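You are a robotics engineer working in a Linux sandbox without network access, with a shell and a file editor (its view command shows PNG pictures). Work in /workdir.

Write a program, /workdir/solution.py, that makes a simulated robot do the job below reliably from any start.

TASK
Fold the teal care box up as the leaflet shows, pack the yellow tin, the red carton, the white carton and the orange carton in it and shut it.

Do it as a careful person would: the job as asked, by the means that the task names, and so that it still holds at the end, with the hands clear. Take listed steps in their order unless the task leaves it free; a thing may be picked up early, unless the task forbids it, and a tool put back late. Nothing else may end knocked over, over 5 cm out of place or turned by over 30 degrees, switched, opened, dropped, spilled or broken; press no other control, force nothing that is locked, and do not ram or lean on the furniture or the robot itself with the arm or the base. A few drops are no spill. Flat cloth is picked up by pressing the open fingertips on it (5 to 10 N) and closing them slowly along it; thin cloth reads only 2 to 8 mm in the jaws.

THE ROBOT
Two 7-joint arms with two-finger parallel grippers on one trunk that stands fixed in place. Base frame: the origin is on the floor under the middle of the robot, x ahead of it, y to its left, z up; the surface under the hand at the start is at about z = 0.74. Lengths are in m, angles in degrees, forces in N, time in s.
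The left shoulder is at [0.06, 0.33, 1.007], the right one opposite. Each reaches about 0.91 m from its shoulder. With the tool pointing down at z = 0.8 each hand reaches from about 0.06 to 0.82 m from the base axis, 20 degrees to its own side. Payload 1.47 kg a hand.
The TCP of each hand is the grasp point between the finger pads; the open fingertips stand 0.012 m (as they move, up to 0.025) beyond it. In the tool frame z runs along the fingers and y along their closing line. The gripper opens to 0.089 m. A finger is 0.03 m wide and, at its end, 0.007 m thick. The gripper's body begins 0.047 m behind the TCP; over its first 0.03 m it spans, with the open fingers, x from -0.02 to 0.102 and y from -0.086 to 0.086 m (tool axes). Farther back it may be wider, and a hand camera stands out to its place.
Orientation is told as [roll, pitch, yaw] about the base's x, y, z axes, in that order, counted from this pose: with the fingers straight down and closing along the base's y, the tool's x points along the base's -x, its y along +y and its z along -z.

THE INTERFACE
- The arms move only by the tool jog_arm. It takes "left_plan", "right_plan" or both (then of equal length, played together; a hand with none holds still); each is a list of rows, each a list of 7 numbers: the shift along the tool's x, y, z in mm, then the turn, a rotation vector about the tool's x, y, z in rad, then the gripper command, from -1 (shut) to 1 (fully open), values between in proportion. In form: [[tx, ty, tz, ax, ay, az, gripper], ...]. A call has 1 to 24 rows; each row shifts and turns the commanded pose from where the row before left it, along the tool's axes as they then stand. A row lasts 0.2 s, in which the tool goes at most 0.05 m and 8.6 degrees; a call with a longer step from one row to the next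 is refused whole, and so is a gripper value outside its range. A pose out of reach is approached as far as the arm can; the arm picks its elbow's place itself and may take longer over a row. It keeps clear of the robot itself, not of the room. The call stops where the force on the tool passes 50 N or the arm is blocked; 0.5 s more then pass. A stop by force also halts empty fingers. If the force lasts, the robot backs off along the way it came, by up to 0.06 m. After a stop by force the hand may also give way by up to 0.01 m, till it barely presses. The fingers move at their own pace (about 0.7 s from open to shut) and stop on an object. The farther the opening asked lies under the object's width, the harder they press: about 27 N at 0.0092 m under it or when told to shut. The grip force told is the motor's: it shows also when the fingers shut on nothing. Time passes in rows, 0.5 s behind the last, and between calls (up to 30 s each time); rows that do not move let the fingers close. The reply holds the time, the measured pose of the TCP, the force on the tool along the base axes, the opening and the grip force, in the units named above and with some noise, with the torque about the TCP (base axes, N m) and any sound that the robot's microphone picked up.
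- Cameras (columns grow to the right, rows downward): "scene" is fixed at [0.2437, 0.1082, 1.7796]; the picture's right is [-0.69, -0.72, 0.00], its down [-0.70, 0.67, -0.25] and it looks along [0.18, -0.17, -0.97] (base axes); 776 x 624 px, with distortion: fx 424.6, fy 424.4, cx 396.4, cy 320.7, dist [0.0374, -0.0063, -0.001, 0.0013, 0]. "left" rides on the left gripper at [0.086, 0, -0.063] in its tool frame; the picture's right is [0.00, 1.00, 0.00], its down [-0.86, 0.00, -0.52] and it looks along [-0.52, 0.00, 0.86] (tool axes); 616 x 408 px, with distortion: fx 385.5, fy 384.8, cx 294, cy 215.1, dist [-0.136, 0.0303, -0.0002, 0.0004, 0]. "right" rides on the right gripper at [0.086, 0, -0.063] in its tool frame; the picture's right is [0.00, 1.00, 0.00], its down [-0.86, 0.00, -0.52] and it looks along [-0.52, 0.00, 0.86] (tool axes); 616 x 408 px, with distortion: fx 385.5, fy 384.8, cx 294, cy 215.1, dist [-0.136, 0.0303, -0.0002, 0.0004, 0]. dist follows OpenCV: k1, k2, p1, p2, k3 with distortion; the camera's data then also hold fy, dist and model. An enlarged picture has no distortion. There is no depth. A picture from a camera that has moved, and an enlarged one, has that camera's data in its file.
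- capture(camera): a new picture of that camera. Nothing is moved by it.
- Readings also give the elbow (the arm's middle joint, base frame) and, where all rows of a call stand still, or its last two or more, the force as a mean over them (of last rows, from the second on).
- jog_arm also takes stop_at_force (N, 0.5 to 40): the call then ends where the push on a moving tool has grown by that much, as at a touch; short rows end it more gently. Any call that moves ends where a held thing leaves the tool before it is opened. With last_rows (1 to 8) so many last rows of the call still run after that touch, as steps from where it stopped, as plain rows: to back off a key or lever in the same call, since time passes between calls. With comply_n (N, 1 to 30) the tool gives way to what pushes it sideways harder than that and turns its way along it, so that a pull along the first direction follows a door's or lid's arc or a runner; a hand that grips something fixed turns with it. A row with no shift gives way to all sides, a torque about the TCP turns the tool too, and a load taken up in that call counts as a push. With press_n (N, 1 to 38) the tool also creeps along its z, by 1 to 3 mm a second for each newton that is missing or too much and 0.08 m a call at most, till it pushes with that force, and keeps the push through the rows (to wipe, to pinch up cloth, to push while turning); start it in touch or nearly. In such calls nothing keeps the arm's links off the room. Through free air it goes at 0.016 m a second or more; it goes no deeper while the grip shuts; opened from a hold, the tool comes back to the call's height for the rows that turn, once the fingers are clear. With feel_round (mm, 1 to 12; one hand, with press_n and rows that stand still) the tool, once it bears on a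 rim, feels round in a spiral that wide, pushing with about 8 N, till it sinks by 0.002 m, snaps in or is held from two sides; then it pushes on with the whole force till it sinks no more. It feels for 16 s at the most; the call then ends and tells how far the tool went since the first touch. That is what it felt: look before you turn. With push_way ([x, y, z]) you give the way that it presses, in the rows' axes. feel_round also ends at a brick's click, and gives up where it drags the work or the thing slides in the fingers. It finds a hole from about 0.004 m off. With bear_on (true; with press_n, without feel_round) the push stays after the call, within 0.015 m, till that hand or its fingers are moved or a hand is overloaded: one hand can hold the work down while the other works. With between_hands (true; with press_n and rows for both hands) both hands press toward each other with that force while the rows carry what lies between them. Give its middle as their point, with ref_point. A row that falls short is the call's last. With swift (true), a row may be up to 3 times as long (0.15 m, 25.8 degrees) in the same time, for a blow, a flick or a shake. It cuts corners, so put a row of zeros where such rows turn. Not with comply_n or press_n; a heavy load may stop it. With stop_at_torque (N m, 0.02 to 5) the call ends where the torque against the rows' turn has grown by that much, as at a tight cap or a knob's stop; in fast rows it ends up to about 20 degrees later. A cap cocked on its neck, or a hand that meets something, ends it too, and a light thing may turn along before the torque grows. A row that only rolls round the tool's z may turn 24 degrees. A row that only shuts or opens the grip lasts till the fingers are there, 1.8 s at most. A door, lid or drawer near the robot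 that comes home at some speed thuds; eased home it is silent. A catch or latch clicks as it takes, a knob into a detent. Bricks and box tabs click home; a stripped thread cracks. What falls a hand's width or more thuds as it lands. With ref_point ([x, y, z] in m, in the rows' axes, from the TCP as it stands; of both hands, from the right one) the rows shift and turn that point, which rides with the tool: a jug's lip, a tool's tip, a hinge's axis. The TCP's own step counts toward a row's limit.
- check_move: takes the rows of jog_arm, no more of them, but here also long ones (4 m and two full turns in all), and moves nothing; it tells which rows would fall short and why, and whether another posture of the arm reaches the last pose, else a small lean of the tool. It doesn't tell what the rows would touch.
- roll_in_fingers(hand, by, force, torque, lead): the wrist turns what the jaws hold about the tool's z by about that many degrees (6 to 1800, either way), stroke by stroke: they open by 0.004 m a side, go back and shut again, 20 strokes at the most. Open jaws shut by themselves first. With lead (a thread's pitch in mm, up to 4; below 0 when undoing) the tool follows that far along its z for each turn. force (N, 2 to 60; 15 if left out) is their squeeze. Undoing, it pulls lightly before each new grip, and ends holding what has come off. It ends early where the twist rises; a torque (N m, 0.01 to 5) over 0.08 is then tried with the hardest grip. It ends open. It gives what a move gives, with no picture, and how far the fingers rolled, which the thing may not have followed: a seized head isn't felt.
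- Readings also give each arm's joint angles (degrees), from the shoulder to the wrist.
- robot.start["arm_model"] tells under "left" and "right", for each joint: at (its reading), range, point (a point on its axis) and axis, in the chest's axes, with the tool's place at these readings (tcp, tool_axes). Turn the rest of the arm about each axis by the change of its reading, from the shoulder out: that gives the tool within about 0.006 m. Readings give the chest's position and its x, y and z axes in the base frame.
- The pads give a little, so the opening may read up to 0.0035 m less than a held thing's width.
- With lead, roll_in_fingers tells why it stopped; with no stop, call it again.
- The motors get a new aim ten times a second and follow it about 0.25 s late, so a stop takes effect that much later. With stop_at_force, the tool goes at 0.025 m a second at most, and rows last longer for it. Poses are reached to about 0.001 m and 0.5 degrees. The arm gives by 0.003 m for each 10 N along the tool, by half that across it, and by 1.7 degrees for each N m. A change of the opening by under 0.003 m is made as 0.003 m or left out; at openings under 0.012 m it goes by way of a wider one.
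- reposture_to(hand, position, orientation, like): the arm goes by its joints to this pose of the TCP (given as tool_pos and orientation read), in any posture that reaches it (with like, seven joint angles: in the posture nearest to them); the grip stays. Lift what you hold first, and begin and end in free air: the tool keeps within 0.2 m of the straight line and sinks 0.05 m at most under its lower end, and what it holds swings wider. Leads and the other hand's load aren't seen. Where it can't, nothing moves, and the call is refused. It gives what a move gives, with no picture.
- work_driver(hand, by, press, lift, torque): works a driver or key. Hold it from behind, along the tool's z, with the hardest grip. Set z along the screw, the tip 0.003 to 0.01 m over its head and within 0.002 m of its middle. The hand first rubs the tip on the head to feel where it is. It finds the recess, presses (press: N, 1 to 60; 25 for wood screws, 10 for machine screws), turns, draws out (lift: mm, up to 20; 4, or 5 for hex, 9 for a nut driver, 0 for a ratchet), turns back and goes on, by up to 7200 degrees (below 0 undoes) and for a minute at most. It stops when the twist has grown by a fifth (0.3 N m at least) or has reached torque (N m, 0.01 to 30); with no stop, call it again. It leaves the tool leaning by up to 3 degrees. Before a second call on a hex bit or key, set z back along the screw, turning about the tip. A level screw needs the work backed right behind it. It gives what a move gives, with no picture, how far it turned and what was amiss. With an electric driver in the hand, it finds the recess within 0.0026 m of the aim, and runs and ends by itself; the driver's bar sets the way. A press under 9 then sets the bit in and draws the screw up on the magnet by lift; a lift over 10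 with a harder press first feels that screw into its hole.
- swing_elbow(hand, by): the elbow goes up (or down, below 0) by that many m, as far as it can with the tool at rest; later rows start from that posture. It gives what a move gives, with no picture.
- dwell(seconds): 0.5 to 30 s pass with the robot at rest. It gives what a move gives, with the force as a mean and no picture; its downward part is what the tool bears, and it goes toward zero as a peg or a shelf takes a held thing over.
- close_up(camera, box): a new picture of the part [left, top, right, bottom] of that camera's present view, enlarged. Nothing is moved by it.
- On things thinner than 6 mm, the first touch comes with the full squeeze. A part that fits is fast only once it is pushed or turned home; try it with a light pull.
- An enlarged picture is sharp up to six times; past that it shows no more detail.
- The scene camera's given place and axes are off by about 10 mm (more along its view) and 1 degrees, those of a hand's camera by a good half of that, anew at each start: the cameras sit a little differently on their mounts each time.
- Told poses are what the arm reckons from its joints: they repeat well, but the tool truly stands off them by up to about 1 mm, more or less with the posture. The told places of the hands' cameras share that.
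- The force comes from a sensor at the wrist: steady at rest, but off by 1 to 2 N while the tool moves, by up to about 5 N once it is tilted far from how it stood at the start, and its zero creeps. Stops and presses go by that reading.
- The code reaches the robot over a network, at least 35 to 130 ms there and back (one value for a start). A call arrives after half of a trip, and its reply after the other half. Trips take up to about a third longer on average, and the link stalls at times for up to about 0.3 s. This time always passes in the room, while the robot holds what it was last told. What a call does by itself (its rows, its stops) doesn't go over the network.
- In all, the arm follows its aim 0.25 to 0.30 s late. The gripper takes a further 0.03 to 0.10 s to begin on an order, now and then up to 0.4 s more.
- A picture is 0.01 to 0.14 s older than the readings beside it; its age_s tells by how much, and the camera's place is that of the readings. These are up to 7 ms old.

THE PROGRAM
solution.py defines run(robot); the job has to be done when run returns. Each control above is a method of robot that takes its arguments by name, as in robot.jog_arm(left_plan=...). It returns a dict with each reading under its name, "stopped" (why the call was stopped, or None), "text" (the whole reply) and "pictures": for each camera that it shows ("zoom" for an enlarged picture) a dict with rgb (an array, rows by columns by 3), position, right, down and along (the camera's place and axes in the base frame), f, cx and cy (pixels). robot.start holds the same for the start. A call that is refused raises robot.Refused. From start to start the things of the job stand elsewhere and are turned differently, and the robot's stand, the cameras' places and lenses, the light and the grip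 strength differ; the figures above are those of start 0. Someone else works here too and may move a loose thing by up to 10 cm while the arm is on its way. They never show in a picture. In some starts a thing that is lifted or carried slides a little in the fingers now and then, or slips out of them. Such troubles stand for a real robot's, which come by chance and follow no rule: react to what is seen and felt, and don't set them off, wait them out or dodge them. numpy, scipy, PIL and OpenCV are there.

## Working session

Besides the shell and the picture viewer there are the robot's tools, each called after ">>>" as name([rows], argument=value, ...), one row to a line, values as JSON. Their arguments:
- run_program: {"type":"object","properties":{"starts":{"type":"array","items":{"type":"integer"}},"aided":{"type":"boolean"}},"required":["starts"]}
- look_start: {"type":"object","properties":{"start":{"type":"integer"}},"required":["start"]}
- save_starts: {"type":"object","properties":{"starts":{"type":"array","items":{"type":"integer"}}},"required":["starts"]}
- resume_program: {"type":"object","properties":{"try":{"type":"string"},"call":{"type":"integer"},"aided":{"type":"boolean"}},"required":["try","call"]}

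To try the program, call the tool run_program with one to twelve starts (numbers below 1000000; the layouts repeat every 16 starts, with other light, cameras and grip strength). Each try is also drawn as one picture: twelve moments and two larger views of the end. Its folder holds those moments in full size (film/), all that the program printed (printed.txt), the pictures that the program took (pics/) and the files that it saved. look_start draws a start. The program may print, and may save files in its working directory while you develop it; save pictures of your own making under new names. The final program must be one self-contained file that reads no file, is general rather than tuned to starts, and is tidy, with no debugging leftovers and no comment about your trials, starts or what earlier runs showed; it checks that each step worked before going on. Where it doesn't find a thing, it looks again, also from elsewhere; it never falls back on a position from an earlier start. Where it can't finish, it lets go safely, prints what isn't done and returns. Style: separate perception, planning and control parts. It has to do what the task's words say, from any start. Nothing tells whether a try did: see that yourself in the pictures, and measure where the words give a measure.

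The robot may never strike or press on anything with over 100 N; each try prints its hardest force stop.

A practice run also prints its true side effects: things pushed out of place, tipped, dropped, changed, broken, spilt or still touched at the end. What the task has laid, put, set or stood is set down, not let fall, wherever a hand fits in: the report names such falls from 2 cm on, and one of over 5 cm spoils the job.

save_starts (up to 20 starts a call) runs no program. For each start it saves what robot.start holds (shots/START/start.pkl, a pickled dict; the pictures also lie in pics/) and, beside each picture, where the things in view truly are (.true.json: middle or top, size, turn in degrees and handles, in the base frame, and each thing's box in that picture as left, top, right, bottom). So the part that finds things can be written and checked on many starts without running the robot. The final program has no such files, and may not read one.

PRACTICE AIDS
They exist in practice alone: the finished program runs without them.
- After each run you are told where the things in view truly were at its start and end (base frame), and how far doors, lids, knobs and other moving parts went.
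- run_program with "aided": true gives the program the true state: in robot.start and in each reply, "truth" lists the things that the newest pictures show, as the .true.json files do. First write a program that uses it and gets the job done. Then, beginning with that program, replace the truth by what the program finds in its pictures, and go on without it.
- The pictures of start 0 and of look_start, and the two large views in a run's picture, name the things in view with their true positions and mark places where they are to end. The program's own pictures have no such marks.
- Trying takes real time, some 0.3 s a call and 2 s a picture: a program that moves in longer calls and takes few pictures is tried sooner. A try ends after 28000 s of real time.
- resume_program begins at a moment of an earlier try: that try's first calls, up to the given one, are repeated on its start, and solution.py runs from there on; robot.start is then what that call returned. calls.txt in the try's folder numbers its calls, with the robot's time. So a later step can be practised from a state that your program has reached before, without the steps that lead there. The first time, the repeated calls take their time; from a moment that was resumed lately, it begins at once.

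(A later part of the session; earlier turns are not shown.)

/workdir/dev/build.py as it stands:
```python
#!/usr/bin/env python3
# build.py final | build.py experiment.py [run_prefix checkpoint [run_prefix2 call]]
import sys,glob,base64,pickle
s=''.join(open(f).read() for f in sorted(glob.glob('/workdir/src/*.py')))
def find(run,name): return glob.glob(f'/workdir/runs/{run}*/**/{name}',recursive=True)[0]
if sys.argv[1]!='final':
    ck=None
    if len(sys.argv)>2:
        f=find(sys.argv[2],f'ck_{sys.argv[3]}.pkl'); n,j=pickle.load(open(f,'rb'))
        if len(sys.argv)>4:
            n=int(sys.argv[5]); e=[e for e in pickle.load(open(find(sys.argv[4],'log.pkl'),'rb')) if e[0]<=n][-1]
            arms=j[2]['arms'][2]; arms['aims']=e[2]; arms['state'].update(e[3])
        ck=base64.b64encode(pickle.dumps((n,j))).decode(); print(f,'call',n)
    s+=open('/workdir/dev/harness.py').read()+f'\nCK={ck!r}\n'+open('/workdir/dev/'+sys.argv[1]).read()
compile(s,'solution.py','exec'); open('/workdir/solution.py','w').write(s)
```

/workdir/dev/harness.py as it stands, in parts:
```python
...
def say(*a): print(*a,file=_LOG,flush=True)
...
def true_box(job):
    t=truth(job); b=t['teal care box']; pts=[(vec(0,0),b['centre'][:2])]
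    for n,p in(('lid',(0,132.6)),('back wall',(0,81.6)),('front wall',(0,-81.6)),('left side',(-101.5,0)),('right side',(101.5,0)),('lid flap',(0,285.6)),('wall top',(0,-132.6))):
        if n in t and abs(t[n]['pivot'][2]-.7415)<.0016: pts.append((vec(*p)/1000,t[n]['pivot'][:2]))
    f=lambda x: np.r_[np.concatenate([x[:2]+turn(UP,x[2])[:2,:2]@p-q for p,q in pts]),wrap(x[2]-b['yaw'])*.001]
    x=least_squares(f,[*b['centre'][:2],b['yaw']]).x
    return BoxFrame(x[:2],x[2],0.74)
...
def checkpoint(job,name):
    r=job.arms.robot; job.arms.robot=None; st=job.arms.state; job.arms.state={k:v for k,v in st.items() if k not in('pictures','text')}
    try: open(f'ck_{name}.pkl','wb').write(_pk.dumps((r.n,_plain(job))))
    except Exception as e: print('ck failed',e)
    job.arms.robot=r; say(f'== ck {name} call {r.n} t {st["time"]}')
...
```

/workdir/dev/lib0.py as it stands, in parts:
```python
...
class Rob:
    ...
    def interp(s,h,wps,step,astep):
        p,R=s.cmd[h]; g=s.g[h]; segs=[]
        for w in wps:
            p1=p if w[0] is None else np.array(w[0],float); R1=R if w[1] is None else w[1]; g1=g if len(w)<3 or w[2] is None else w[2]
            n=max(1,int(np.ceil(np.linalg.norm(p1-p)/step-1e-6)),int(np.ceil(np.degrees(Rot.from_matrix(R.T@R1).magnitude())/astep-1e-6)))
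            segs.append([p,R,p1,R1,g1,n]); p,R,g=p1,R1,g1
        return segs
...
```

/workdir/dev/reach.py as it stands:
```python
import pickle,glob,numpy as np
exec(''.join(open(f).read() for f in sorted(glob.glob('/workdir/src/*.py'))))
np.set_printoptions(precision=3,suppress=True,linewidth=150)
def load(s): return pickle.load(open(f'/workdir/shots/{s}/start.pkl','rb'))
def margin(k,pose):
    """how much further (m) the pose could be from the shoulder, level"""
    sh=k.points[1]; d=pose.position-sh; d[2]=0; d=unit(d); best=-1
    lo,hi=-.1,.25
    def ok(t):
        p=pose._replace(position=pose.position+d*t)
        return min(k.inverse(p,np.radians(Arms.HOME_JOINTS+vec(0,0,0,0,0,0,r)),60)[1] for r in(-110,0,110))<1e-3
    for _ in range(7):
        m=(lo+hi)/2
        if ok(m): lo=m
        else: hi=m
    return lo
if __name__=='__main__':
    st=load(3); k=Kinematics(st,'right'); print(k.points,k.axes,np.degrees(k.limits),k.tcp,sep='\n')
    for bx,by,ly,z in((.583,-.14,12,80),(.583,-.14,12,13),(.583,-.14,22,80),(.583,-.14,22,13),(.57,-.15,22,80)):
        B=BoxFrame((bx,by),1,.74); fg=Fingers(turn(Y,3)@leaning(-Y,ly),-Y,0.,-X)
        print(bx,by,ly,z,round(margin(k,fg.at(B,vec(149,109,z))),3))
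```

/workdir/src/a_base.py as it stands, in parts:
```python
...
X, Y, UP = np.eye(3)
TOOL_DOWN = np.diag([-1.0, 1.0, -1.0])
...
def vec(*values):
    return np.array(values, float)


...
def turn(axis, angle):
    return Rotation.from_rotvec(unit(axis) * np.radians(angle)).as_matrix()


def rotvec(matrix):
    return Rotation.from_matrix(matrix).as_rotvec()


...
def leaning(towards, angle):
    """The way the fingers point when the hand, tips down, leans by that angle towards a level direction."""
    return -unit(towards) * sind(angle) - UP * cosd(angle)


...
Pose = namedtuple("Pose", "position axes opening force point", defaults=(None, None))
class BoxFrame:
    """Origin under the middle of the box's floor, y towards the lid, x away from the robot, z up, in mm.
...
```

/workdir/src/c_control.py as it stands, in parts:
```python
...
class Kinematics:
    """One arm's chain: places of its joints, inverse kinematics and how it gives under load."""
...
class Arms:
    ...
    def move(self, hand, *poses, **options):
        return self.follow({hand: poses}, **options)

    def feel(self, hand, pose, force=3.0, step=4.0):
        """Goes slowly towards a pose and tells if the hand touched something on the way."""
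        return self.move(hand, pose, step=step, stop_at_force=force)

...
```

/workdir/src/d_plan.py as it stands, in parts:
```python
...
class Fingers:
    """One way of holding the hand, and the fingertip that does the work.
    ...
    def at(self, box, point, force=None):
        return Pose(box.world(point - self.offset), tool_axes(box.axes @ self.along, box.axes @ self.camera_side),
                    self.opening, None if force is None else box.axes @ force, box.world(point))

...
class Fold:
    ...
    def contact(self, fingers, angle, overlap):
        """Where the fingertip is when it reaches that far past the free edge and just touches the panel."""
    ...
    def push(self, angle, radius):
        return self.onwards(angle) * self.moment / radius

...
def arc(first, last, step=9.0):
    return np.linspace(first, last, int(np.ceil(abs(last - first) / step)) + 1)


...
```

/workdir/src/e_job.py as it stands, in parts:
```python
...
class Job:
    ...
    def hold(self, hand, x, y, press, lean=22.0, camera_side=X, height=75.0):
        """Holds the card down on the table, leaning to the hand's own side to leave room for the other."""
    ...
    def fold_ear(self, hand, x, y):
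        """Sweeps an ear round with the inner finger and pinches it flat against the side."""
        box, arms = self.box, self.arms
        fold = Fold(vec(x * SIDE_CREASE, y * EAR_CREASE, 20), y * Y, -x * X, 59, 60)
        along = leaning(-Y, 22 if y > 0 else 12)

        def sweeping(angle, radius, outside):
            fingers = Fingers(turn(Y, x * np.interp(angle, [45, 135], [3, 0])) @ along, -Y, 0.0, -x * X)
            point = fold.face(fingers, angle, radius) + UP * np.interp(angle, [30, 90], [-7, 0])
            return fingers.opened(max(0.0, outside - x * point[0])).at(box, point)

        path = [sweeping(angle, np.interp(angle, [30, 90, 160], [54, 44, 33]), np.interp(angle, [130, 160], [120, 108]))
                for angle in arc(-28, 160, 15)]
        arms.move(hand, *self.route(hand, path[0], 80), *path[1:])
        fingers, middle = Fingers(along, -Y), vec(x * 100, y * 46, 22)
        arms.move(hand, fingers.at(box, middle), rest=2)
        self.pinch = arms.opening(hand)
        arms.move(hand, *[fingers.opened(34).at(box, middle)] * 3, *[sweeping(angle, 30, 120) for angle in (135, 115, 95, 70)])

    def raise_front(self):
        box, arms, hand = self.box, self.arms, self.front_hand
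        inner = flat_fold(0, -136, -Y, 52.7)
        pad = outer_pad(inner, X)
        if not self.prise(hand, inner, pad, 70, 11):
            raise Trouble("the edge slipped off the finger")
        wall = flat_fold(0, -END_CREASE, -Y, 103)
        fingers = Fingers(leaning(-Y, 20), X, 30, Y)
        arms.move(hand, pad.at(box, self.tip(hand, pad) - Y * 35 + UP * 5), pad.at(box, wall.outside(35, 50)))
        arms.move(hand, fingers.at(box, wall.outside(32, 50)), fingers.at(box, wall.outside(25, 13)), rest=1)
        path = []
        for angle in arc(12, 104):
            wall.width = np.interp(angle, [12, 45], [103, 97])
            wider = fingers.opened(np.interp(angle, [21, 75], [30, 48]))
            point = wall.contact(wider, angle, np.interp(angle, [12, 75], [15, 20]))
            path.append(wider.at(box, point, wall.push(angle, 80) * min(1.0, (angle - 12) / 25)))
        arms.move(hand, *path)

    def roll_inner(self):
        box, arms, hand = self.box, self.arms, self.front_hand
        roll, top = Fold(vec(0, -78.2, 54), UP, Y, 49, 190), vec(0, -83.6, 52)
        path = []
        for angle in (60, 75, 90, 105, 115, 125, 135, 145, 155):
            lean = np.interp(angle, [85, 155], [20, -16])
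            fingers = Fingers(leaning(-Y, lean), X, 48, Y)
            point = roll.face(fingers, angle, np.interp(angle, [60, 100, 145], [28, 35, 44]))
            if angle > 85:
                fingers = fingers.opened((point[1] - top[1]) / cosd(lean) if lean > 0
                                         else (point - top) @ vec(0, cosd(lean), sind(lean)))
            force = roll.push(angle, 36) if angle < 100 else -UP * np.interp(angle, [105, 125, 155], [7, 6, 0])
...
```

```bash
cd /workdir && sed -n '/^CK=/,$p' runs/025_start3/solution.py | tail -n +2; echo ------; sed -n '/^CK=/,$p' runs/026_start3/solution.py | tail -n +2; echo; cat runs/026_start3/log.txt | head -40; python3 - <<'E'
import json,numpy as np
print(np.load('/workdir/dev/true_poses.npy').round(3))
for s in range(16):
    t=json.load(open(f'/workdir/shots/{s}/pics/000_scene.true.json'))['things']
    print(s,[(x['name'].split()[0],x['centre'][:2],x['yaw']) for x in t if not x['name'].startswith('teal')])
E
```

```text
def experiment(job):
    a=job.arms; job.box=true_box(job); F,L=job.front_hand,job.lid_hand
    for h,sg in(('left',1),('right',-1)): a.reposture(h,Pose(vec(.45,.3*sg,1.02),tool_axes(-UP,vec(0,sg,0)),88.7))
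    job.drag(BoxFrame((0.455+0.115,-0.13),0,0.74))
    job.box=B=true_box(job); say(B.origin*1000,B.yaw)
    a.move(F,Fingers(-UP,-Y,88.7).at(B,vec(50,-100,100)))
    job.hold(L,0,62,25)
    checkpoint(job,'held')
    for x in(1,-1):
        job.fold_over(F,flat_fold(x*SIDE_CREASE,-25,x*X,SIDE_WIDTH),x<0,155,14); say('angle',job.angle)
    job.box=B=true_box(job); checkpoint(job,'sides')
    for x in(-1,1): job.fold_ear(F,x,-1,152)
    job.hold(F,0,-45,12); job.let_go(L)
    for x in(-1,1): job.fold_ear(L,x,1,168)
    job.hold(L,0,62,20); job.let_go(F)
    job.box=B=true_box(job); checkpoint(job,'ears')
    job.raise_front(); checkpoint(job,'front')
    job.roll_inner(); say('pinch',job.pinch,'clicks',a.clicks)
    job.box=B=true_box(job); checkpoint(job,'seated')
------
def experiment(job):
    a=job.arms; job.box=true_box(job); F,L=job.front_hand,job.lid_hand
    B=job.box; a.loads={}; a.clicks=0
    job.hold(L,0,38,30,25,Y)
    checkpoint(job,'held')
    for x in(1,-1):
        job.fold_over(F,flat_fold(x*SIDE_CREASE,-10,x*X,SIDE_WIDTH),x<0,155,14); say('angle',job.angle)
    job.box=B=true_box(job); checkpoint(job,'sides')
    for x in(-1,1): job.fold_ear(F,x,-1,152)
    job.hold(F,0,-45,12); job.let_go(L)
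    for x in(-1,1): job.fold_ear(L,x,1,168)
    job.hold(L,0,62,20); job.let_go(F)
    job.box=B=true_box(job); checkpoint(job,'ears')
    job.raise_front(); checkpoint(job,'front')
    job.roll_inner(); say('pinch',job.pinch,'clicks',a.clicks)
    job.box=B=true_box(job); checkpoint(job,'seated')

8 24s hold |L [-0.3 38.4 12.7] F[0.3 0.3 -0.4] w0 | d[0 0] 0
9 26s hold |L [0.0 38.1 8.4] F[-0.9 2.3 32.2] w0 |
== ck held call 9 t 25.6
10 27s meet_edge<prise |F [113.7 -9.8 6.4] F[0.1 -0.0 -0.1] w89 |
11 28s meet_edge<prise |F [114.1 -10.4 2.1] F[-0.0 -0.4 3.2] w89 |
12 30s meet_edge<prise |F [107.7 -9.7 2.5] F[10.6 -1.4 4.6] w89 |
13 32s prise<fold_over |F [92.2 -10.7 36.5] F[12.6 -1.3 5.1] w89 | rs=41 d[-2 0] -1
14 33s fold_over |F [114.0 -10.5 6.8] F[-0.5 0.3 -0.3] w89 | rs=16
15 37s fold_over |F [26.2 -9.2 30.4] F[5.1 0.3 5.5] w89 | rbe=-3 rfe=-3 rs=136
16 39s fold_over |F [23.8 -9.3 26.4] F[9.5 0.8 15.0] w89 | rbe=-20 rfe=-20 rs=144
17 40s fold_over |F [74.5 -9.4 41.1] F[0.1 0.3 0.3] w89 | rbe=-7 rfe=-7 rs=76
angle 148.58798475007924
18 43s fold_over |F [-117.0 -9.7 2.0] F[-0.1 0.2 0.4] w89 |
19 48s fold_over |F [-26.3 -10.3 30.4] F[-8.5 -1.9 8.9] w89 | lbe=-8 lfe=-8 ls=140 d[-1 -1] -1
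20 49s fold_over |F [-22.8 -9.9 26.5] F[-14.9 -3.1 19.7] w89 | lbe=-28 lfe=-28 ls=148
21 51s fold_over |F [-74.6 -9.6 41.2] F[0.0 0.1 0.2] w89 | lbe=-12 lfe=-12 ls=77
angle 149.10246446895385
== ck sides call 21 t 50.7
22 54s fold_ear |F [-146.3 -97.7 18.5] F[0.2 0.1 0.1] w0 | d[0 0] 0
23 58s fold_ear |F [-64.1 -47.6 18.3] F[0.1 -0.8 0.3] w0 | lfe=145
24 59s fold_ear |F [-65.7 -108.9 18.1] F[0.0 0.0 0.2] w0 | lfe=73 ls=74
25 62s fold_ear |F [147.5 -96.7 17.7] F[-0.0 -0.1 -0.1] w0 |
26 65s fold_ear |F [65.2 -47.0 19.0] F[-0.4 -0.9 -0.4] w0 | rfe=146 rs=75
27 67s fold_ear |F [66.0 -109.1 17.9] F[0.2 0.1 0.1] w0 | rfe=74 rs=74
28 70s hold |F [-0.3 -44.6 7.5] F[-0.0 -0.3 -0.4] w0 |
29 71s hold |F [-0.9 -44.5 3.0] F[-1.1 0.2 12.2] w0 |
30 72s let_go |L [-0.6 37.9 75.0] F[0.7 0.5 0.1] w0 |
31 76s fold_ear |L [-147.9 97.2 18.6] F[0.6 0.5 0.4] w0 |
32 79s fold_ear |L [-76.2 38.4 18.3] F[0.8 0.2 0.4] w0 | lbe=162 ls=71
33 81s fold_ear |L [-66.2 109.0 18.4] F[0.6 0.5 -0.3] w0 | lbe=84
34 84s fold_ear |L [146.6 97.5 17.7] F[0.0 0.3 -0.4] w0 |
35 88s fold_ear |L [75.7 38.8 19.1] F[0.0 0.4 0.4] w0 | rbe=160 rs=69
36 89s fold_ear |L [65.7 109.7 18.4] F[0.5 0.6 0.0] w0 | rbe=81
37 91s hold |L [-0.2 62.0 8.3] F[0.4 0.2 0.3] w0 |
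38 93s hold |L [-0.3 62.0 2.9] F[1.2 0.4 19.3] w0 |
39 94s let_go |F [-0.2 -44.3 74.8] F[0.0 0.0 -0.1] w0 |
== ck ears call 39 t 94.5
40 97s meet_edge<prise |F [-0.1 -149.7 7.4] F[-0.0 -0.1 0.2] w89 |
41 98s meet_edge<prise |F [-0.5 -149.5 2.3] F[-0.7 -0.3 3.6] w89 |
42 99s meet_edge<prise |F [-0.3 -143.4 2.7] F[-1.0 -10.0 3.0] w89 |
[[ 5.680e-01  1.220e-01  2.802e+00]
 [ 5.480e-01 -1.130e-01 -8.600e-02]
 [ 5.230e-01  2.900e-02  2.724e+00]
 [ 6.120e-01 -1.900e-01  4.800e-02]
 [ 5.370e-01  1.050e-01  2.640e-01]
 [ 4.570e-01 -2.000e-02  5.770e-01]
 [ 5.250e-01 -1.030e-01  7.570e-01]
 [ 5.980e-01 -6.900e-02 -2.930e-01]
 [ 6.530e-01 -5.200e-02  6.410e-01]
 [ 3.920e-01 -5.900e-02  2.210e-01]
 [ 6.030e-01 -6.100e-02  2.976e+00]
 [ 4.940e-01 -1.000e-03  3.000e-01]
 [ 5.690e-01  4.200e-02 -5.110e-01]
 [ 6.240e-01  1.990e-01  2.545e+00]
 [ 5.080e-01 -1.120e-01  2.460e-01]
 [ 5.510e-01  9.000e-02 -2.808e+00]]
0 [('yellow', [0.351, 0.174], -166.0), ('red', [0.415, 0.313], -92.0), ('white', [0.584, -0.296], 168.0), ('orange', [0.397, -0.336], -147.0)]
1 [('yellow', [0.773, 0.156], -69.0), ('red', [0.608, 0.465], 175.0), ('white', [0.538, -0.45], -173.0), ('orange', [0.707, -0.317], 4.0)]
2 [('yellow', [0.381, 0.363], -128.0), ('red', [0.524, 0.33], -150.0), ('white', [0.427, -0.373], 114.0), ('orange', [0.708, -0.258], 23.0)]
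3 [('yellow', [0.72, 0.224], 55.0), ('red', [0.524, 0.265], 102.0), ('white', [0.505, -0.397], 117.0), ('orange', [0.712, -0.453], 111.0)]
4 [('yellow', [0.447, 0.487], -149.0), ('red', [0.567, 0.496], -151.0), ('white', [0.677, -0.329], -83.0), ('orange', [0.546, -0.284], 22.0)]
5 [('yellow', [0.618, 0.363], -50.0), ('red', [0.634, 0.24], -156.0), ('white', [0.446, -0.386], -40.0), ('orange', [0.451, -0.491], 157.0), ('leaflet', [0.784, -0.058], -86.0)]
6 [('yellow', [0.673, 0.362], -144.0), ('red', [0.588, 0.188], 174.0), ('white', [0.685, -0.463], 23.0), ('orange', [0.547, -0.414], -178.0)]
7 [('yellow', [0.471, 0.448], -26.0), ('red', [0.643, 0.349], 72.0), ('white', [0.626, -0.445], 98.0), ('orange', [0.697, -0.34], 78.0)]
8 [('yellow', [0.666, 0.373], -1.0), ('red', [0.699, 0.24], -119.0), ('white', [0.593, -0.441], 72.0), ('orange', [0.7, -0.377], 34.0)]
9 [('yellow', [0.447, 0.395], 1.0), ('red', [0.465, 0.306], -135.0), ('white', [0.415, -0.505], 161.0), ('orange', [0.557, -0.384], -154.0)]
10 [('yellow', [0.556, 0.444], 11.0), ('red', [0.474, 0.245], 72.0), ('white', [0.506, -0.471], 25.0), ('orange', [0.806, -0.457], 152.0)]
11 [('yellow', [0.419, 0.446], 111.0), ('red', [0.648, 0.295], -28.0), ('white', [0.503, -0.408], 113.0), ('orange', [0.675, -0.263], 19.0)]
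12 [('yellow', [0.511, 0.398], 50.0), ('red', [0.632, 0.512], -71.0), ('white', [0.653, -0.297], 175.0), ('orange', [0.51, -0.344], 59.0)]
13 [('yellow', [0.583, 0.622], -154.0), ('red', [0.658, 0.482], -110.0), ('white', [0.55, -0.195], 100.0), ('orange', [0.586, -0.285], -154.0)]
14 [('yellow', [0.352, 0.344], 138.0), ('red', [0.561, 0.279], -99.0), ('white', [0.409, -0.495], -91.0), ('orange', [0.647, -0.476], -171.0)]
15 [('yellow', [0.472, 0.335], -83.0), ('red', [0.713, 0.277], 124.0), ('white', [0.51, -0.281], -114.0), ('orange', [0.658, -0.305], 112.0)]
```

```bash
cd /workdir && python3 - <<'E'
s=open('src/e_job.py').read()
s=s.replace("along = leaning(-Y, 22 if y > 0 else 12)","along = leaning(y * Y, 28 if x > 0 < y else 12)")
s=s.replace("@ along, -Y, 0.0, -x * X)","@ along, y * Y, 0.0, -x * X)")
s=s.replace("Fingers(along, -Y), vec","Fingers(along, y * Y), vec")
open('src/e_job.py','w').write(s)
E
cat > /tmp/r.py <<'E'
import sys; sys.path.insert(0,'/workdir/dev')
from reach import *
st=load(3); k=Kinematics(st,'left')
for bx,by,ly in ((.5836,-.139,28),(.565,-.1,12),(.565,-.1,20),(.565,-.1,28),(.565,-.08,20)):
    B=BoxFrame((bx,by),1,.74); fg=Fingers(turn(Y,3)@leaning(Y,ly),Y,0.,-X)
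    print(bx,by,ly,[round(margin(k,fg.at(B,vec(149,109,z))),3) for z in (13,80)])
E
python3 /tmp/r.py
cat > dev/x8.py <<'E'
def experiment(job):
    a=job.arms; job.box=true_box(job); F,L=job.front_hand,job.lid_hand
    job.hold(F,0,-38,25,25,-Y)
    for x in(-1,1): job.fold_ear(L,x,1); say(job.pinch)
    job.hold(L,0,38,25,25,Y,80)
    job.box=B=true_box(job); checkpoint(job,'ears')
    job.raise_front(); checkpoint(job,'front')
    job.roll_inner(); say('pinch',job.pinch,'clicks',a.clicks)
    job.box=B=true_box(job); checkpoint(job,'seated')
E
python3 dev/build.py x8.py 026 sides 030 27
```

```text
0.5836 -0.139 28 [0.004, 0.004]
0.565 -0.1 12 [0.009, 0.007]
0.565 -0.1 20 [0.023, 0.02]
0.565 -0.1 28 [0.034, 0.034]
0.565 -0.08 20 [0.031, 0.026]
/workdir/runs/026_start3/ck_sides.pkl call 27
```

>>> resume_program(try="030_start3", call=27, aided=true)

```text
start 3: the program ran to its end; ended at 136 s after 33 calls; force stops 0; side effects: care box is still touched; care box inner is still touched; picture: runs/032_start3/film.png
truly, at the start (base frame, m): teal care box middle [0.612, -0.19, 0.741], turned 3.0 degrees; yellow tin middle [0.72, 0.224, 0.75], turned 55.0 degrees; teal care box inside top [0.612, -0.188, 0.743], turned 3.0 degrees; red carton middle [0.524, 0.265, 0.75], turned 102.0 degrees; white carton middle [0.505, -0.397, 0.749], turned 117.0 degrees; orange carton middle [0.712, -0.453, 0.75], turned 111.0 degrees; teal care box left front ear middle [0.49, -0.304, 0.741], turned to -0.0 degrees (shut 90.0, open 0.0); teal care box inner wall middle [0.62, -0.354, 0.741], turned to -0.0 degrees (shut 90.0, open 0.0); teal care box wall top middle [0.619, -0.326, 0.741], turned to -0.0 degrees (shut 90.0, open 0.0); teal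 care box front wall middle [0.617, -0.297, 0.741], turned to -0.0 degrees (shut 90.0, open 0.0); teal care box left lid wing middle [0.485, 0.017, 0.741], turned to 0.0 degrees (shut 90.0, open 0.0); teal care box lid flap middle [0.597, 0.116, 0.741], turned to 0.0 degrees (shut 90.0, open 0.0); teal care box left side middle [0.485, -0.196, 0.741], turned to 0.0 degrees (shut 90.0, open 0.0); teal care box lid middle [0.602, 0.019, 0.741], turned to 0.0 degrees (shut 90.0, open 0.0); teal care box left back ear middle [0.48, -0.09, 0.741], turned to 0.0 degrees (shut 90.0, open 0.0); teal care box right front ear middle [0.744, -0.291, 0.741], turned to -0.0 degrees (shut 90.0, open 0.0)
truly, at the end (base frame, m): teal care box middle [0.583, -0.139, 0.741], turned 1.0 degrees; yellow tin middle [0.72, 0.224, 0.75], turned 55.0 degrees; teal care box inside top [0.583, -0.137, 0.743], turned 1.0 degrees; red carton middle [0.524, 0.265, 0.75], turned 102.0 degrees; white carton middle [0.505, -0.397, 0.749], turned 117.0 degrees; orange carton middle [0.712, -0.453, 0.75], turned 111.0 degrees; teal care box inner wall middle [0.585, -0.214, 0.812], turned to 54.2 degrees (shut 90.0, open 0.0); teal care box wall top middle [0.585, -0.234, 0.794], turned to 15.5 degrees (shut 90.0, open 0.0); teal care box back wall middle [0.581, -0.032, 0.742], turned to 0.3 degrees (shut 90.0, open 0.0); teal care box front wall middle [0.585, -0.227, 0.766], turned to 74.2 degrees (shut 90.0, open 0.0); teal care box right back ear middle [0.661, -0.059, 0.773], turned to 90.7 degrees (shut 90.0, open 0.0); teal care box left back ear middle [0.502, -0.062, 0.773], turned to 89.7 degrees (shut 90.0, open 0.0); teal care box left front ear middle [0.506, -0.22, 0.773], turned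 to 88.1 degrees (shut 90.0, open 0.0); teal care box right front ear middle [0.664, -0.216, 0.773], turned to 88.1 degrees (shut 90.0, open 0.0); teal care box right side middle [0.69, -0.136, 0.766], turned to 76.6 degrees (shut 90.0, open 0.0); teal care box left side middle [0.476, -0.141, 0.766], turned to 77.0 degrees (shut 90.0, open 0.0)
truly, parts that move: teal care box left front ear turns from 90 (shut) to 0 (open) degrees: -0 at the start, -12.2 to 172 on the way, 88.1 at the end; teal care box inner wall turns from 90 (shut) to 0 (open) degrees: -0 at the start, -0 to 79.2 on the way, 54.2 at the end; teal care box wall top turns from 90 (shut) to 0 (open) degrees: -0 at the start, -0 to 28.3 on the way, 15.5 at the end; teal care box front wall turns from 90 (shut) to 0 (open) degrees: -0 at the start, -0.1 to 93 on the way, 74.2 at the end; teal care box left lid wing turns from 90 (shut) to 0 (open) degrees: 0 at the start, 0 to 0.3 on the way, 0.3 at the end; teal care box lid flap turns from 90 (shut) to 0 (open) degrees: 0 at the start, 0 to 0 on the way, 0 at the end; teal care box left side turns from 90 (shut) to 0 (open) degrees: 0 at the start, 0 to 89.3 on the way, 77 at the end; teal care box lid turns from 90 (shut) to 0 (open) degrees: 0 at the start, -0.4 to 0 on the way, -0.4 at the end
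```

```bash
cd /workdir && dev/l
```

```text
/workdir/runs/032_start3
28 73s hold |F [0.7 -38.7 12.5] F[0.2 -0.1 -0.3] w0 | lbe=-12 lfe=90 ls=74 rbe=-7 rfe=92 rs=74 d[0 0] 0
29 74s hold |F [-0.5 -38.4 8.2] F[-1.0 -0.1 25.6] w0 |
30 81s fold_ear |L [-93.7 55.2 19.6] F[-0.1 0.3 0.3] w40 | lbe=140 ls=77
31 82s fold_ear |L [-96.2 49.8 20.0] F[0.6 0.3 0.3] w24 | lbe=156 ls=84
32 83s fold_ear |L [-98.8 46.5 21.0] F[2.8 0.4 0.3] w9 | lbe=172 ls=89
33 86s fold_ear |L [-99.3 105.9 16.7] F[0.2 0.3 -0.1] w41 | lbe=90 ls=75
9.1
34 91s fold_ear |L [96.5 49.2 20.4] F[0.4 1.1 0.3] w24 | rbe=156 rs=84
35 93s fold_ear |L [99.2 46.9 20.8] F[-0.6 2.7 0.3] w9 | rbe=172 rs=89
36 95s fold_ear |L [98.7 102.9 17.5] F[1.1 0.2 0.8] w42 | rbe=91 rs=75
9.1
37 98s hold |L [0.3 38.4 12.1] F[0.5 0.3 0.2] w0 |
38 99s hold |L [0.1 38.3 8.4] F[0.3 0.2 25.8] w0 |
== ck ears call 38 t 99.3
39 104s meet_edge<prise |F [0.5 -151.1 6.9] F[0.2 -0.2 0.3] w89 |
40 105s meet_edge<prise |F [-0.5 -151.3 2.2] F[-0.9 -0.5 4.2] w89 |
41 106s meet_edge<prise |F [-0.3 -143.6 2.7] F[-2.2 -9.2 4.9] w89 |
42 109s prise<raise_front |F [-0.6 -108.7 51.0] F[0.1 -6.4 8.0] w89 | iw=45 wt=28 d[0 1] 0
43 110s raise_front |F [0.2 -175.2 52.9] F[0.4 0.4 0.2] w89 | iw=18 wt=10
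44 111s raise_front |F [-0.0 -224.1 8.0] F[-0.2 -0.1 -0.2] w30 |
45 114s raise_front |F [0.3 -90.2 70.6] F[1.5 -1.5 2.5] w47 | fw=78 iw=35 wt=24
== ck front call 45 t 114.4
46 117s roll_inner |F [1.3 -72.5 28.2] F[-5.2 0.1 17.1] w41 | fw=93 iw=70 lfe=104 ls=78 rfe=104 rs=78 wt=16
47 118s roll_inner |F [2.1 -73.6 24.7] F[-5.6 2.2 21.6] w43 | iw=74
48 120s roll_inner |F [1.7 -75.2 22.3] F[-2.6 2.2 13.8] w44 | fw=89 iw=77 lfe=99 rfe=99
49 120s roll_inner |F [1.6 -78.5 21.2] F[-2.5 -0.8 12.0] w43 | fw=84 lfe=91 rfe=91 wt=18
50 122s roll_inner |F [1.7 -79.2 21.3] F[1.0 -1.0 9.9] w41 | fw=82 iw=79 lfe=88 rfe=88
51 123s roll_inner |F [1.5 -78.9 20.8] F[1.4 -0.4 7.4] w40 | fw=80 lfe=87
52 124s roll_inner |F [1.6 -77.5 20.5] F[0.6 -1.3 6.7] w39 |
53 126s roll_inner! |F [1.6 -75.9 24.4] F[-0.4 -0.8 5.0] w42 | fw=86 iw=70 lfe=91 rfe=91 wt=20
   ! ['stopped in row 2 (right hand): the held thing left the tool; the commanded pose is now the measured one']
54 127s roll_inner |L [0.4 38.9 8.3] F[-1.4 3.4 29.0] w0 |
55 128s roll_inner |F [1.7 -77.2 20.9] F[1.4 0.5 7.4] w42 | fw=84 iw=76 lfe=88 rfe=89
56 130s roll_inner |F [0.1 -78.5 59.5] F[-0.2 -1.3 0.4] w29 | fw=82 iw=44 rs=77 wt=12
57 132s roll_inner |F [-2.1 -78.4 44.0] F[2.9 -0.9 9.3] w28 | fw=84 iw=61 wt=17
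58 133s roll_inner! |F [0.7 -78.2 72.1] F[0.2 -0.5 1.8] w10 | fw=70 iw=57
   ! ['stopped in row 1 (right hand): the held thing left the tool; the commanded pose is now the measured one']
59 135s roll_inner |L [0.2 39.1 8.1] F[-1.7 3.2 28.9] w0 | fw=73
60 136s roll_inner |F [-1.2 -76.3 75.2] F[0.5 -0.9 1.2] w0 | iw=54 wt=16
pinch 38.800000000000004 clicks 0
== ck seated call 60 t 135.6
```

```bash
cd /workdir && cat runs/020_start3/log.txt | cut -c1-170 | tail -32; sed -n '/^CK=/,$p' runs/020_start3/solution.py | tail -n +2; cat runs/021_start3/log.txt | cut -c1-170 | head -24;  sed -n '/^CK=/,$p' runs/021_start3/solution.py | tail -n +2
```

```text
105 [  0.  -42.2  45.9] 42.02270460184136
115 [  0.  -42.5  39. ] 41.20892450780163
125 [  0.  -44.2  32. ] 39.58771123291028
135 [  0.  -47.3  25.2] 38.80373248442901
145 [  0.  -51.7  18.8] 37.545936658586555
155 [  0.  -58.2  14.8] 34.63820009234939
87 152s ! |F [-1.2 -73.3 20.6] F[1.0 -0.1 2.1] w36 | fw=90 iw=56 lbe=75 lfe=90 ls=90 rbe=74 rfe=90 rs=90 wt=97 d[0 0] 0
   ! ['stopped in row 6 (right hand): the held thing left the tool; the commanded pose is now the measured one']
88 153s ! |L [0.0 61.1 5.0] F[-0.6 1.1 2.3] w0 |
   ! ['stopped in row 1 (right hand): the held thing left the tool; the commanded pose is now the measured one']
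89 154s  |F [0.1 -74.0 20.4] F[-0.9 1.7 2.4] w36 | d[1 -1] 1
90 155s  |L [0.2 60.8 3.4] F[2.2 -1.3 19.0] w0 |
91 156s  |F [0.7 -76.2 19.4] F[-6.3 4.1 17.9] w31 | iw=67 wt=92
-16 20.3 [0.56, 0.2, 0.02]
92 157s  |F [0.7 -76.1 18.4] F[-4.3 3.3 14.3] w28 | iw=74 wt=88
-12 18.7 [0.55, 0.1, 0.08]
93 159s  |F [1.1 -76.3 17.4] F[-2.8 3.0 12.3] w23 | iw=84 rs=89 wt=80
-8 18.7 [0.61, 0.23, 0.11]
94 160s  |F [0.8 -77.6 17.0] F[-3.7 1.0 11.3] w15 | iw=103 wt=70
-4 21.1 [0.79, 0.12, 0.02]
95 162s  |F [1.0 -79.8 16.9] F[-0.9 0.9 8.4] w9 | iw=108 ls=89 wt=72
0 19.5 [0.08, 0.19, 0.02]
96 163s  |F [1.0 -79.4 16.7] F[0.3 0.8 5.8] w10 |
3 20.0 [-0.58, -0.11, 0.07]
97 164s  |F [0.9 -79.7 16.5] F[-3.0 -0.8 14.2] w10 | iw=106 wt=75
== ck pinched call 97 t 164.2
98 166s  |F [0.6 -77.2 15.6] F[-0.0 -0.1 0.1] w40 | iw=102 wt=77
def experiment(job):
    a=job.arms; job.box=B=true_box(job); F,L=job.front_hand,job.lid_hand
    a.loads=dict(a.aims); a.loads[L]=job.holder(L).at(B,job.tip(L,job.holder(L)),-UP*18)
    roll=Fold(vec(0,-78.2,54),UP,Y,49,190); top=vec(0,-83.6,52)
    path=[]
    for ph in(105,115,125,135,145,155):
        lean=np.interp(ph,[85,155],[20,-16]); fg=Fingers(leaning(-Y,lean),X,48,Y); r=np.interp(ph,[100,145],[36,44])
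        pt=roll.face(fg,ph,r); n=Y*cosd(lean)+UP*sind(lean)
        fg=fg.opened((pt[1]+83.6)/cosd(lean) if lean>0 else (pt-top)@n); say(ph,pt,fg.opening)
        path.append(fg.at(B,pt,-UP*np.interp(ph,[105,125,155],[7,6,0])))
    a.move(F,*path)
    for lean,w in((-16,32),(-12,27),(-8,22),(-4,16),(0,11),(3,11)):
        fg=Fingers(leaning(-Y,lean),X,w,-Y)
        a.move(F,fg.at(B,top+fg.along*39,-UP*1-Y*2)._replace(opening=0.),rest=1); say(lean,a.state[F+'_grip_force'],a.state[F+'_ft_torque'])
    fg=Fingers(-UP,X,0)
    a.move(F,fg.at(B,vec(0,-78.2,13),-UP*5),rest=1)
    checkpoint(job,'pinched')
    a.move(F,fg.opened(40).at(B,vec(0,-78.2,15)),rest=3); a.robot.capture(camera=F)
99 168s  |F [0.2 -75.8 62.3] F[0.2 -0.2 0.1] w0 | fw=90 iw=102 lbe=75 lfe=90 ls=89 rbe=74 rfe=90 rs=89 wt=77 d[0 0] 0
100 170s  |F [0.0 -76.2 54.6] F[0.1 0.4 2.9] w0 |
101 171s  |F [-0.0 -76.1 54.3] F[-0.5 -0.3 5.8] w0 | iw=98 wt=81
   ! ['heard: click, click']
102 172s  |F [-0.0 -76.1 54.1] F[-0.5 -0.4 8.4] w0 |
103 173s  |F [-0.0 -76.1 54.1] F[-0.0 -0.3 13.6] w0 |
104 174s  |F [-0.0 -76.0 53.8] F[-0.4 -0.4 20.3] w0 | iw=96 wt=83
['stopped', 'time', 'left_tool_pos', 'left_orientation', 'left_ft_force', 'left_ft_torque', 'left_gripper_width', 'left_grip_force', 'left_joint angles', 'left_elbow', 'r
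time: 174.2
left_tool_pos: [0.5829, -0.0674, 0.7647]
left_orientation: [30.1, 0.3, -178.8]
left_ft_force: [2.5, -1.0, 18.9]
left_ft_torque: [-0.24, 0.05, -0.04]
left_gripper_width: 0.0
left_grip_force: 16.7
left_joint angles: [13.3, 45.6, 22.7, 96.9, 23.0, 26.3, 9.1]
left_elbow: [0.292, 0.2538, 1.1771]
right_tool_pos: [0.588, -0.2176, 0.8184]
right_orientation: [0.3, -0.2, -178.5]
right_ft_force: [-0.4, -0.4, 20.3]
right_ft_torque: [0.01, 0.02, 0.02]
right_gripper_width: 0.0
right_grip_force: 17.1
right_joint angles: [17.4, 24.4, -5.7, 110.7, 2.9, 45.3, 8.5]
def experiment(job):
    a=job.arms; job.box=B=true_box(job); F,L=job.front_hand,job.lid_hand
    fg=Fingers(-UP,X,0)
    a.move(F,fg.opened(40).at(B,vec(0,-78.2,62)),fg.at(B,vec(0,-77,62)),rest=3)
    for f in (3,6,10,15,22):
        a.move(F,fg.at(B,vec(0,-77,54.5),-UP*f),step=4,rest=1)
    say([k for k in a.state]); say(a.state['text'][:1500])
    a.move(F,fg.at(B,vec(0,-77,70)),rest=3)
    a.move(F,Fingers(leaning(-Y,0),-Y,88.7).at(B,vec(0,-10,110)),rest=1)
    a.robot.capture(camera=F)
    checkpoint(job,'seated')
```

```bash
cd /workdir && python3 - <<'E'
s=open('src/e_job.py').read()
a=s.index("        path = []\n        for angle in arc(12, 104):"); b=s.index("        self.pinch = arms.opening(hand)\n        fingers = Fingers(-UP, X)")
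s=s[:a]+'''        path = []
        for angle in arc(12, 84):
            wall.width = np.interp(angle, [12, 45], [103, 97])
            wider = Fingers(leaning(-Y, np.interp(angle, [39, 84], [20, 50])), X, np.interp(angle, [21, 75], [30, 44]), Y)
            point = wall.contact(wider, angle, np.interp(angle, [12, 75], [15, 22]))
            path.append(wider.at(box, point, wall.push(angle, 80) * min(1.0, (angle - 12) / 25)))
        arms.move(hand, *path)

    def roll_inner(self):
        box, arms, hand = self.box, self.arms, self.front_hand
        top = vec(0, -83.4, 52)
        for lean, opening, back, height, force in ((50, 44, 14, 40, (4, -1)), (50, 44, 0, 38, (6, -3)), (40, 43, 0, 38, (5, -6)), (30, 41, 0, 38, (3, -8)),
                                             (20, 38, 0, 37, (1, -8)), (10, 35, 0, 35, (0, -8)), (2, 32, 0, 31, (0, -7)), (-6, 29, 2.6, 27, (0, -5))):
            fingers = Fingers(leaning(-Y, lean), X, opening, -Y)
            arms.move(hand, fingers.at(box, vec(0, top[1] - back, height), vec(0, *force)), step=8)
        for lean, opening in ((-8, 22), (-4, 16), (0, 11), (3, 11)):
            fingers = Fingers(leaning(-Y, lean), X, opening, -Y)
            arms.move(hand, fingers.at(box, top + fingers.along * 30, -UP - Y * 2)._replace(opening=0.0), rest=1)
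'''+s[b:]
open('src/e_job.py','w').write(s)
E
cat > dev/x9.py <<'E'
def experiment(job):
    a=job.arms; job.box=true_box(job); F,L=job.front_hand,job.lid_hand
    job.raise_front(); checkpoint(job,'front')
    job.roll_inner(); say('pinch',job.pinch,'clicks',a.clicks)
    job.box=B=true_box(job); checkpoint(job,'seated')
E
python3 dev/build.py x9.py 032 ears
```

```text
/workdir/runs/032_start3/ck_ears.pkl call 38
```

>>> resume_program(try="032_start3", call=38, aided=true)

```text
start 3: the program ran to its end; ended at 141 s after 27 calls; force stops 0; side effects: care box is still touched; care box inner is still touched; picture: runs/033_start3/film.png
truly, at the start (base frame, m): teal care box middle [0.612, -0.19, 0.741], turned 3.0 degrees; yellow tin middle [0.72, 0.224, 0.75], turned 55.0 degrees; teal care box inside top [0.612, -0.188, 0.743], turned 3.0 degrees; red carton middle [0.524, 0.265, 0.75], turned 102.0 degrees; white carton middle [0.505, -0.397, 0.749], turned 117.0 degrees; orange carton middle [0.712, -0.453, 0.75], turned 111.0 degrees; teal care box left front ear middle [0.49, -0.304, 0.741], turned to -0.0 degrees (shut 90.0, open 0.0); teal care box inner wall middle [0.62, -0.354, 0.741], turned to -0.0 degrees (shut 90.0, open 0.0); teal care box wall top middle [0.619, -0.326, 0.741], turned to -0.0 degrees (shut 90.0, open 0.0); teal care box front wall middle [0.617, -0.297, 0.741], turned to -0.0 degrees (shut 90.0, open 0.0); teal care box left lid wing middle [0.485, 0.017, 0.741], turned to 0.0 degrees (shut 90.0, open 0.0); teal care box lid flap middle [0.597, 0.116, 0.741], turned to 0.0 degrees (shut 90.0, open 0.0); teal care box left side middle [0.485, -0.196, 0.741], turned to 0.0 degrees (shut 90.0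, open 0.0); teal care box lid middle [0.602, 0.019, 0.741], turned to 0.0 degrees (shut 90.0, open 0.0); teal care box left back ear middle [0.48, -0.09, 0.741], turned to 0.0 degrees (shut 90.0, open 0.0); teal care box right front ear middle [0.744, -0.291, 0.741], turned to -0.0 degrees (shut 90.0, open 0.0)
truly, at the end (base frame, m): teal care box middle [0.583, -0.139, 0.741], turned 1.0 degrees; yellow tin middle [0.72, 0.224, 0.75], turned 55.0 degrees; teal care box inside top [0.583, -0.137, 0.743], turned 1.0 degrees; red carton middle [0.524, 0.265, 0.75], turned 102.0 degrees; white carton middle [0.505, -0.397, 0.749], turned 117.0 degrees; orange carton middle [0.712, -0.453, 0.75], turned 111.0 degrees; teal care box inner wall middle [0.585, -0.221, 0.818], turned to 34.9 degrees (shut 90.0, open 0.0); teal care box wall top middle [0.586, -0.235, 0.794], turned to 15.5 degrees (shut 90.0, open 0.0); teal care box back wall middle [0.581, -0.032, 0.741], turned to 0.2 degrees (shut 90.0, open 0.0); teal care box front wall middle [0.585, -0.228, 0.766], turned to 73.7 degrees (shut 90.0, open 0.0); teal care box right back ear middle [0.662, -0.059, 0.774], turned to 90.8 degrees (shut 90.0, open 0.0); teal care box left back ear middle [0.502, -0.062, 0.773], turned to 89.7 degrees (shut 90.0, open 0.0); teal care box left front ear middle [0.506, -0.219, 0.773], turned to 90.2 degrees (shut 90.0, open 0.0); teal care box right front ear middle [0.665, -0.214, 0.774], turned to 92.0 degrees (shut 90.0, open 0.0); teal care box right side middle [0.692, -0.137, 0.766], turned to 74.6 degrees (shut 90.0, open 0.0); teal care box left side middle [0.476, -0.141, 0.766], turned to 75.6 degrees (shut 90.0, open 0.0)
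truly, parts that move: teal care box left front ear turns from 90 (shut) to 0 (open) degrees: -0 at the start, -0 to 125.8 on the way, 90.2 at the end; teal care box inner wall turns from 90 (shut) to 0 (open) degrees: -0 at the start, -0 to 58.4 on the way, 34.9 at the end; teal care box wall top turns from 90 (shut) to 0 (open) degrees: -0 at the start, -0 to 29.4 on the way, 15.5 at the end; teal care box front wall turns from 90 (shut) to 0 (open) degrees: -0 at the start, -0.2 to 98 on the way, 73.7 at the end; teal care box left lid wing turns from 90 (shut) to 0 (open) degrees: 0 at the start, 0 to 0.3 on the way, 0.3 at the end; teal care box lid flap turns from 90 (shut) to 0 (open) degrees: 0 at the start, 0 to 0 on the way, 0 at the end; teal care box left side turns from 90 (shut) to 0 (open) degrees: 0 at the start, 0 to 89.3 on the way, 75.6 at the end; teal care box lid turns from 90 (shut) to 0 (open) degrees: 0 at the start, 0 to 0 on the way, 0 at the end
```

```bash
cd /workdir && dev/l
```

```text
/workdir/runs/033_start3
39 104s meet_edge<prise |F [0.7 -151.3 6.7] F[0.2 -0.2 0.3] w89 | lbe=90 lfe=90 ls=75 rbe=91 rfe=92 rs=75 d[0 0] 0
40 105s meet_edge<prise |F [-0.6 -151.4 2.2] F[-0.9 -0.5 4.2] w89 |
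41 106s meet_edge<prise |F [-0.4 -143.6 2.5] F[-2.2 -9.2 4.9] w89 |
42 109s prise<raise_front |F [-0.8 -108.6 51.0] F[-1.3 -7.9 13.9] w89 | iw=45 wt=28 d[0 1] 0
43 110s raise_front |F [0.2 -174.9 53.0] F[0.1 0.2 0.1] w89 | iw=20 wt=10
44 111s raise_front |F [-0.2 -224.6 7.2] F[0.0 0.0 -0.3] w30 |
45 114s raise_front |F [1.0 -107.2 60.5] F[-0.7 -2.7 1.7] w43 | fw=56 iw=41 wt=25
== ck front call 45 t 113.7
46 115s roll_inner |F [0.5 -79.4 57.8] F[0.9 -1.3 2.9] w43 | fw=82 iw=38 wt=23
47 116s roll_inner |F [-0.0 -65.1 54.8] F[0.2 -3.8 2.4] w42 | fw=95 iw=35 lfe=111 rfe=110 wt=21
48 117s roll_inner |F [-0.5 -62.1 51.2] F[0.7 -2.3 3.5] w43 | fw=97 iw=41 lfe=122 ls=74 rfe=123 wt=26
49 119s roll_inner |F [-0.4 -61.9 50.3] F[-2.7 -1.3 11.4] w42 | iw=46 lfe=124 rfe=127 wt=29
50 120s roll_inner |F [-0.2 -62.6 53.0] F[-7.7 -2.1 23.4] w40 | lfe=125 rs=74
51 122s roll_inner |F [1.0 -57.7 54.5] F[-12.4 3.6 35.2] w39 | iw=51
52 123s roll_inner |F [1.6 -67.9 32.8] F[3.8 -2.3 7.7] w37 | fw=95 iw=43 lfe=114 rfe=115 rs=75 wt=25
53 125s roll_inner! |F [2.2 -70.4 34.5] F[-1.7 -2.2 5.6] w33 | iw=46 lfe=120 rfe=119
   ! ['stopped in row 1 (right hand): the held thing left the tool; the commanded pose is now the measured one']
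54 126s roll_inner |L [0.8 38.9 8.2] F[-0.7 1.6 28.1] w0 | fw=97 rfe=120
55 127s roll_inner |F [2.5 -68.6 31.5] F[-1.5 -0.1 17.4] w34 | lfe=122 rfe=126 rs=74 wt=28
56 128s roll_inner |F [2.9 -69.5 31.5] F[-5.0 4.5 21.7] w33 | iw=52 rfe=124 wt=25 d[1 1] 0
57 129s roll_inner |F [2.8 -71.9 29.7] F[-2.4 5.4 18.0] w34 | fw=93 iw=54 lfe=117 rfe=119 wt=27
58 130s roll_inner |F [2.7 -74.1 29.0] F[-1.0 3.6 14.5] w34 | fw=88 iw=57 lfe=111 rfe=114 rs=72
59 131s roll_inner |F [3.0 -75.2 28.1] F[-0.7 1.4 13.1] w34 | fw=86 iw=58 lfe=108 rfe=110
60 133s roll_inner |F [3.1 -71.5 25.0] F[0.4 4.6 11.8] w43 | fw=95 iw=54 lfe=118 ls=76 rfe=121 rs=75
61 135s roll_inner |F [-0.4 -77.8 59.0] F[-0.4 -0.7 0.5] w29 | fw=83 iw=34 lfe=90 rfe=92 wt=16
62 137s roll_inner |F [-2.3 -77.9 44.4] F[1.9 -0.5 11.1] w28 | fw=85 iw=45 wt=23
63 138s roll_inner! |F [0.3 -77.3 71.4] F[0.4 -0.4 0.3] w28 | fw=75 iw=35 wt=16 d[0 1] 0
   ! ['stopped in row 1 (right hand): the held thing left the tool; the commanded pose is now the measured one']
64 140s roll_inner |L [0.8 38.9 8.5] F[-1.4 2.6 29.0] w0 |
65 140s roll_inner |F [-0.9 -77.2 74.3] F[-0.3 -0.6 0.4] w28 | fw=74
pinch 34.0 clicks 0
== ck seated call 65 t 140.5
```

```bash
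cd /workdir && cat > /tmp/r.py <<'E'
import sys; sys.path.insert(0,'/workdir/dev')
from reach import *
log=pickle.load(open('/workdir/runs/033_start3/log.pkl','rb'))
k=Kinematics(load(3),'right')
for n,name,aims,st in log:
    if n in (39,43,44,45,46,47,48,49,50):
        aim=aims['right'][2]; pos=np.array(st['right_tool_pos']); f=np.array(st['right_ft_force']); t=np.array(st['right_ft_torque'])
        q=np.radians(st['right_joint angles']); ax=Rotation.from_euler('xyz',st['right_orientation'],degrees=True).as_matrix()@TOOL_DOWN
        p=Pose(pos,ax,0,-f,pos+ax[:,2]*.022)
        print(n,(pos-aim[0])*1000,'pred',(pos-k.aim(p,q).position)*1000,f,np.degrees(q).round(0), np.degrees(rotvec(ax@aim[1].T)).round(1))
E
python3 /tmp/r.py
```

```text
39 [ 0.743 -0.876 -0.02 ] pred [ 0.221 -0.171  0.276] [ 0.2 -0.2  0.3] [ 19.  30. -16. 114.  19.  38. -12.] [ 0.1  0.1 -0. ]
43 [0.266 0.417 0.28 ] pred [0.083 0.165 0.104] [0.1 0.2 0.1] [ 17.  25. -18. 114.  16.  44. -12.] [0.1 0.2 0.1]
44 [-0.134 -0.853 -0.635] pred [-0.091  0.023 -0.204] [ 0.   0.  -0.3] [ -0.  32. -12. 109.  34.  50. -36.] [-0.2  0.2 -0.1]
45 [ 1.196 -1.555  1.596] pred [ 0.447 -2.462  0.949] [-0.6 -2.7  1.7] [ -8.  33.  -3. 106.  56.  69. -47.] [ 0.3 -0.3  0. ]
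46 [ 1.288 -0.211  1.57 ] pred [ 1.292 -1.381  1.994] [ 0.9 -1.3  2.9] [ -6.  33.  -2. 107.  58.  66. -47.] [ 0.2 -0.3 -0.2]
47 [ 1.686 -1.909  1.791] pred [ 1.328 -3.592  1.56 ] [ 0.3 -3.8  2.4] [ -5.  33.  -1. 108.  58.  65. -46.] [ 0.2  0.  -0.5]
48 [ 1.988 -0.344  3.108] pred [ 1.691 -2.286  2.513] [ 0.8 -2.3  3.5] [  0.  29.  -3. 110.  53.  58. -40.] [ 0.7 -0.1 -0.2]
49 [2.429 0.493 7.239] pred [ 1.967 -0.913  7.011] [-2.7 -1.4 11.4] [  6.  27.  -5. 112.  45.  51. -31.] [ 0.9 -0.2  0.1]
50 [ 2.418  1.462 14.712] pred [ 3.143 -0.815 14.379] [-7.6 -2.3 23.4] [ 13.  25.  -8. 113.  35.  47. -21.] [ 1.7 -0.4  0.2]
```

```bash
cd /workdir && python3 - <<'E'
s=open('src/c_control.py').read()
s=s.replace('''    def feel(self, hand, pose''','''    def steer(self, hand, poses, most=0.01):
        """Goes through poses one by one, each time making up for what the arm gave under its load at the last."""
        for pose in poses:
            give = self.aims[hand].position - self.pose(hand).position
            give *= min(1.0, most / max(np.linalg.norm(give), 1e-9))
            self.move(hand, Pose(pose.position + give, pose.axes, pose.opening), step=10)

    def feel(self, hand, pose''')
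open('src/c_control.py','w').write(s)
s=open('src/e_job.py').read()
a=s.index("        for lean, opening, back, height, force in"); b=s.index("        for lean, opening in ((-8, 22)")
s=s[:a]+'''        arms.steer(hand, [Fingers(leaning(-Y, lean), X, opening, -Y).at(box, vec(0, y, z)) for lean, opening, y, z in (
            (48, 50, -100, 41), (46, 50, -87, 40), (36, 49, -86.5, 40), (25, 46, -86.5, 40), (14, 42, -86.5, 39),
            (3, 38, -86, 37), (-2, 33, -86, 32), (-6, 28, -86.5, 27))])
'''+s[b:]
s=s.replace("np.interp(angle, [21, 75], [30, 44])","np.interp(angle, [21, 75], [30, 50])").replace("np.interp(angle, [12, 75], [15, 22]))","np.interp(angle, [12, 75], [15, 17]))")
open('src/e_job.py','w').write(s)
E
python3 dev/build.py x9.py 032 ears
```

```text
/workdir/runs/032_start3/ck_ears.pkl call 38
```

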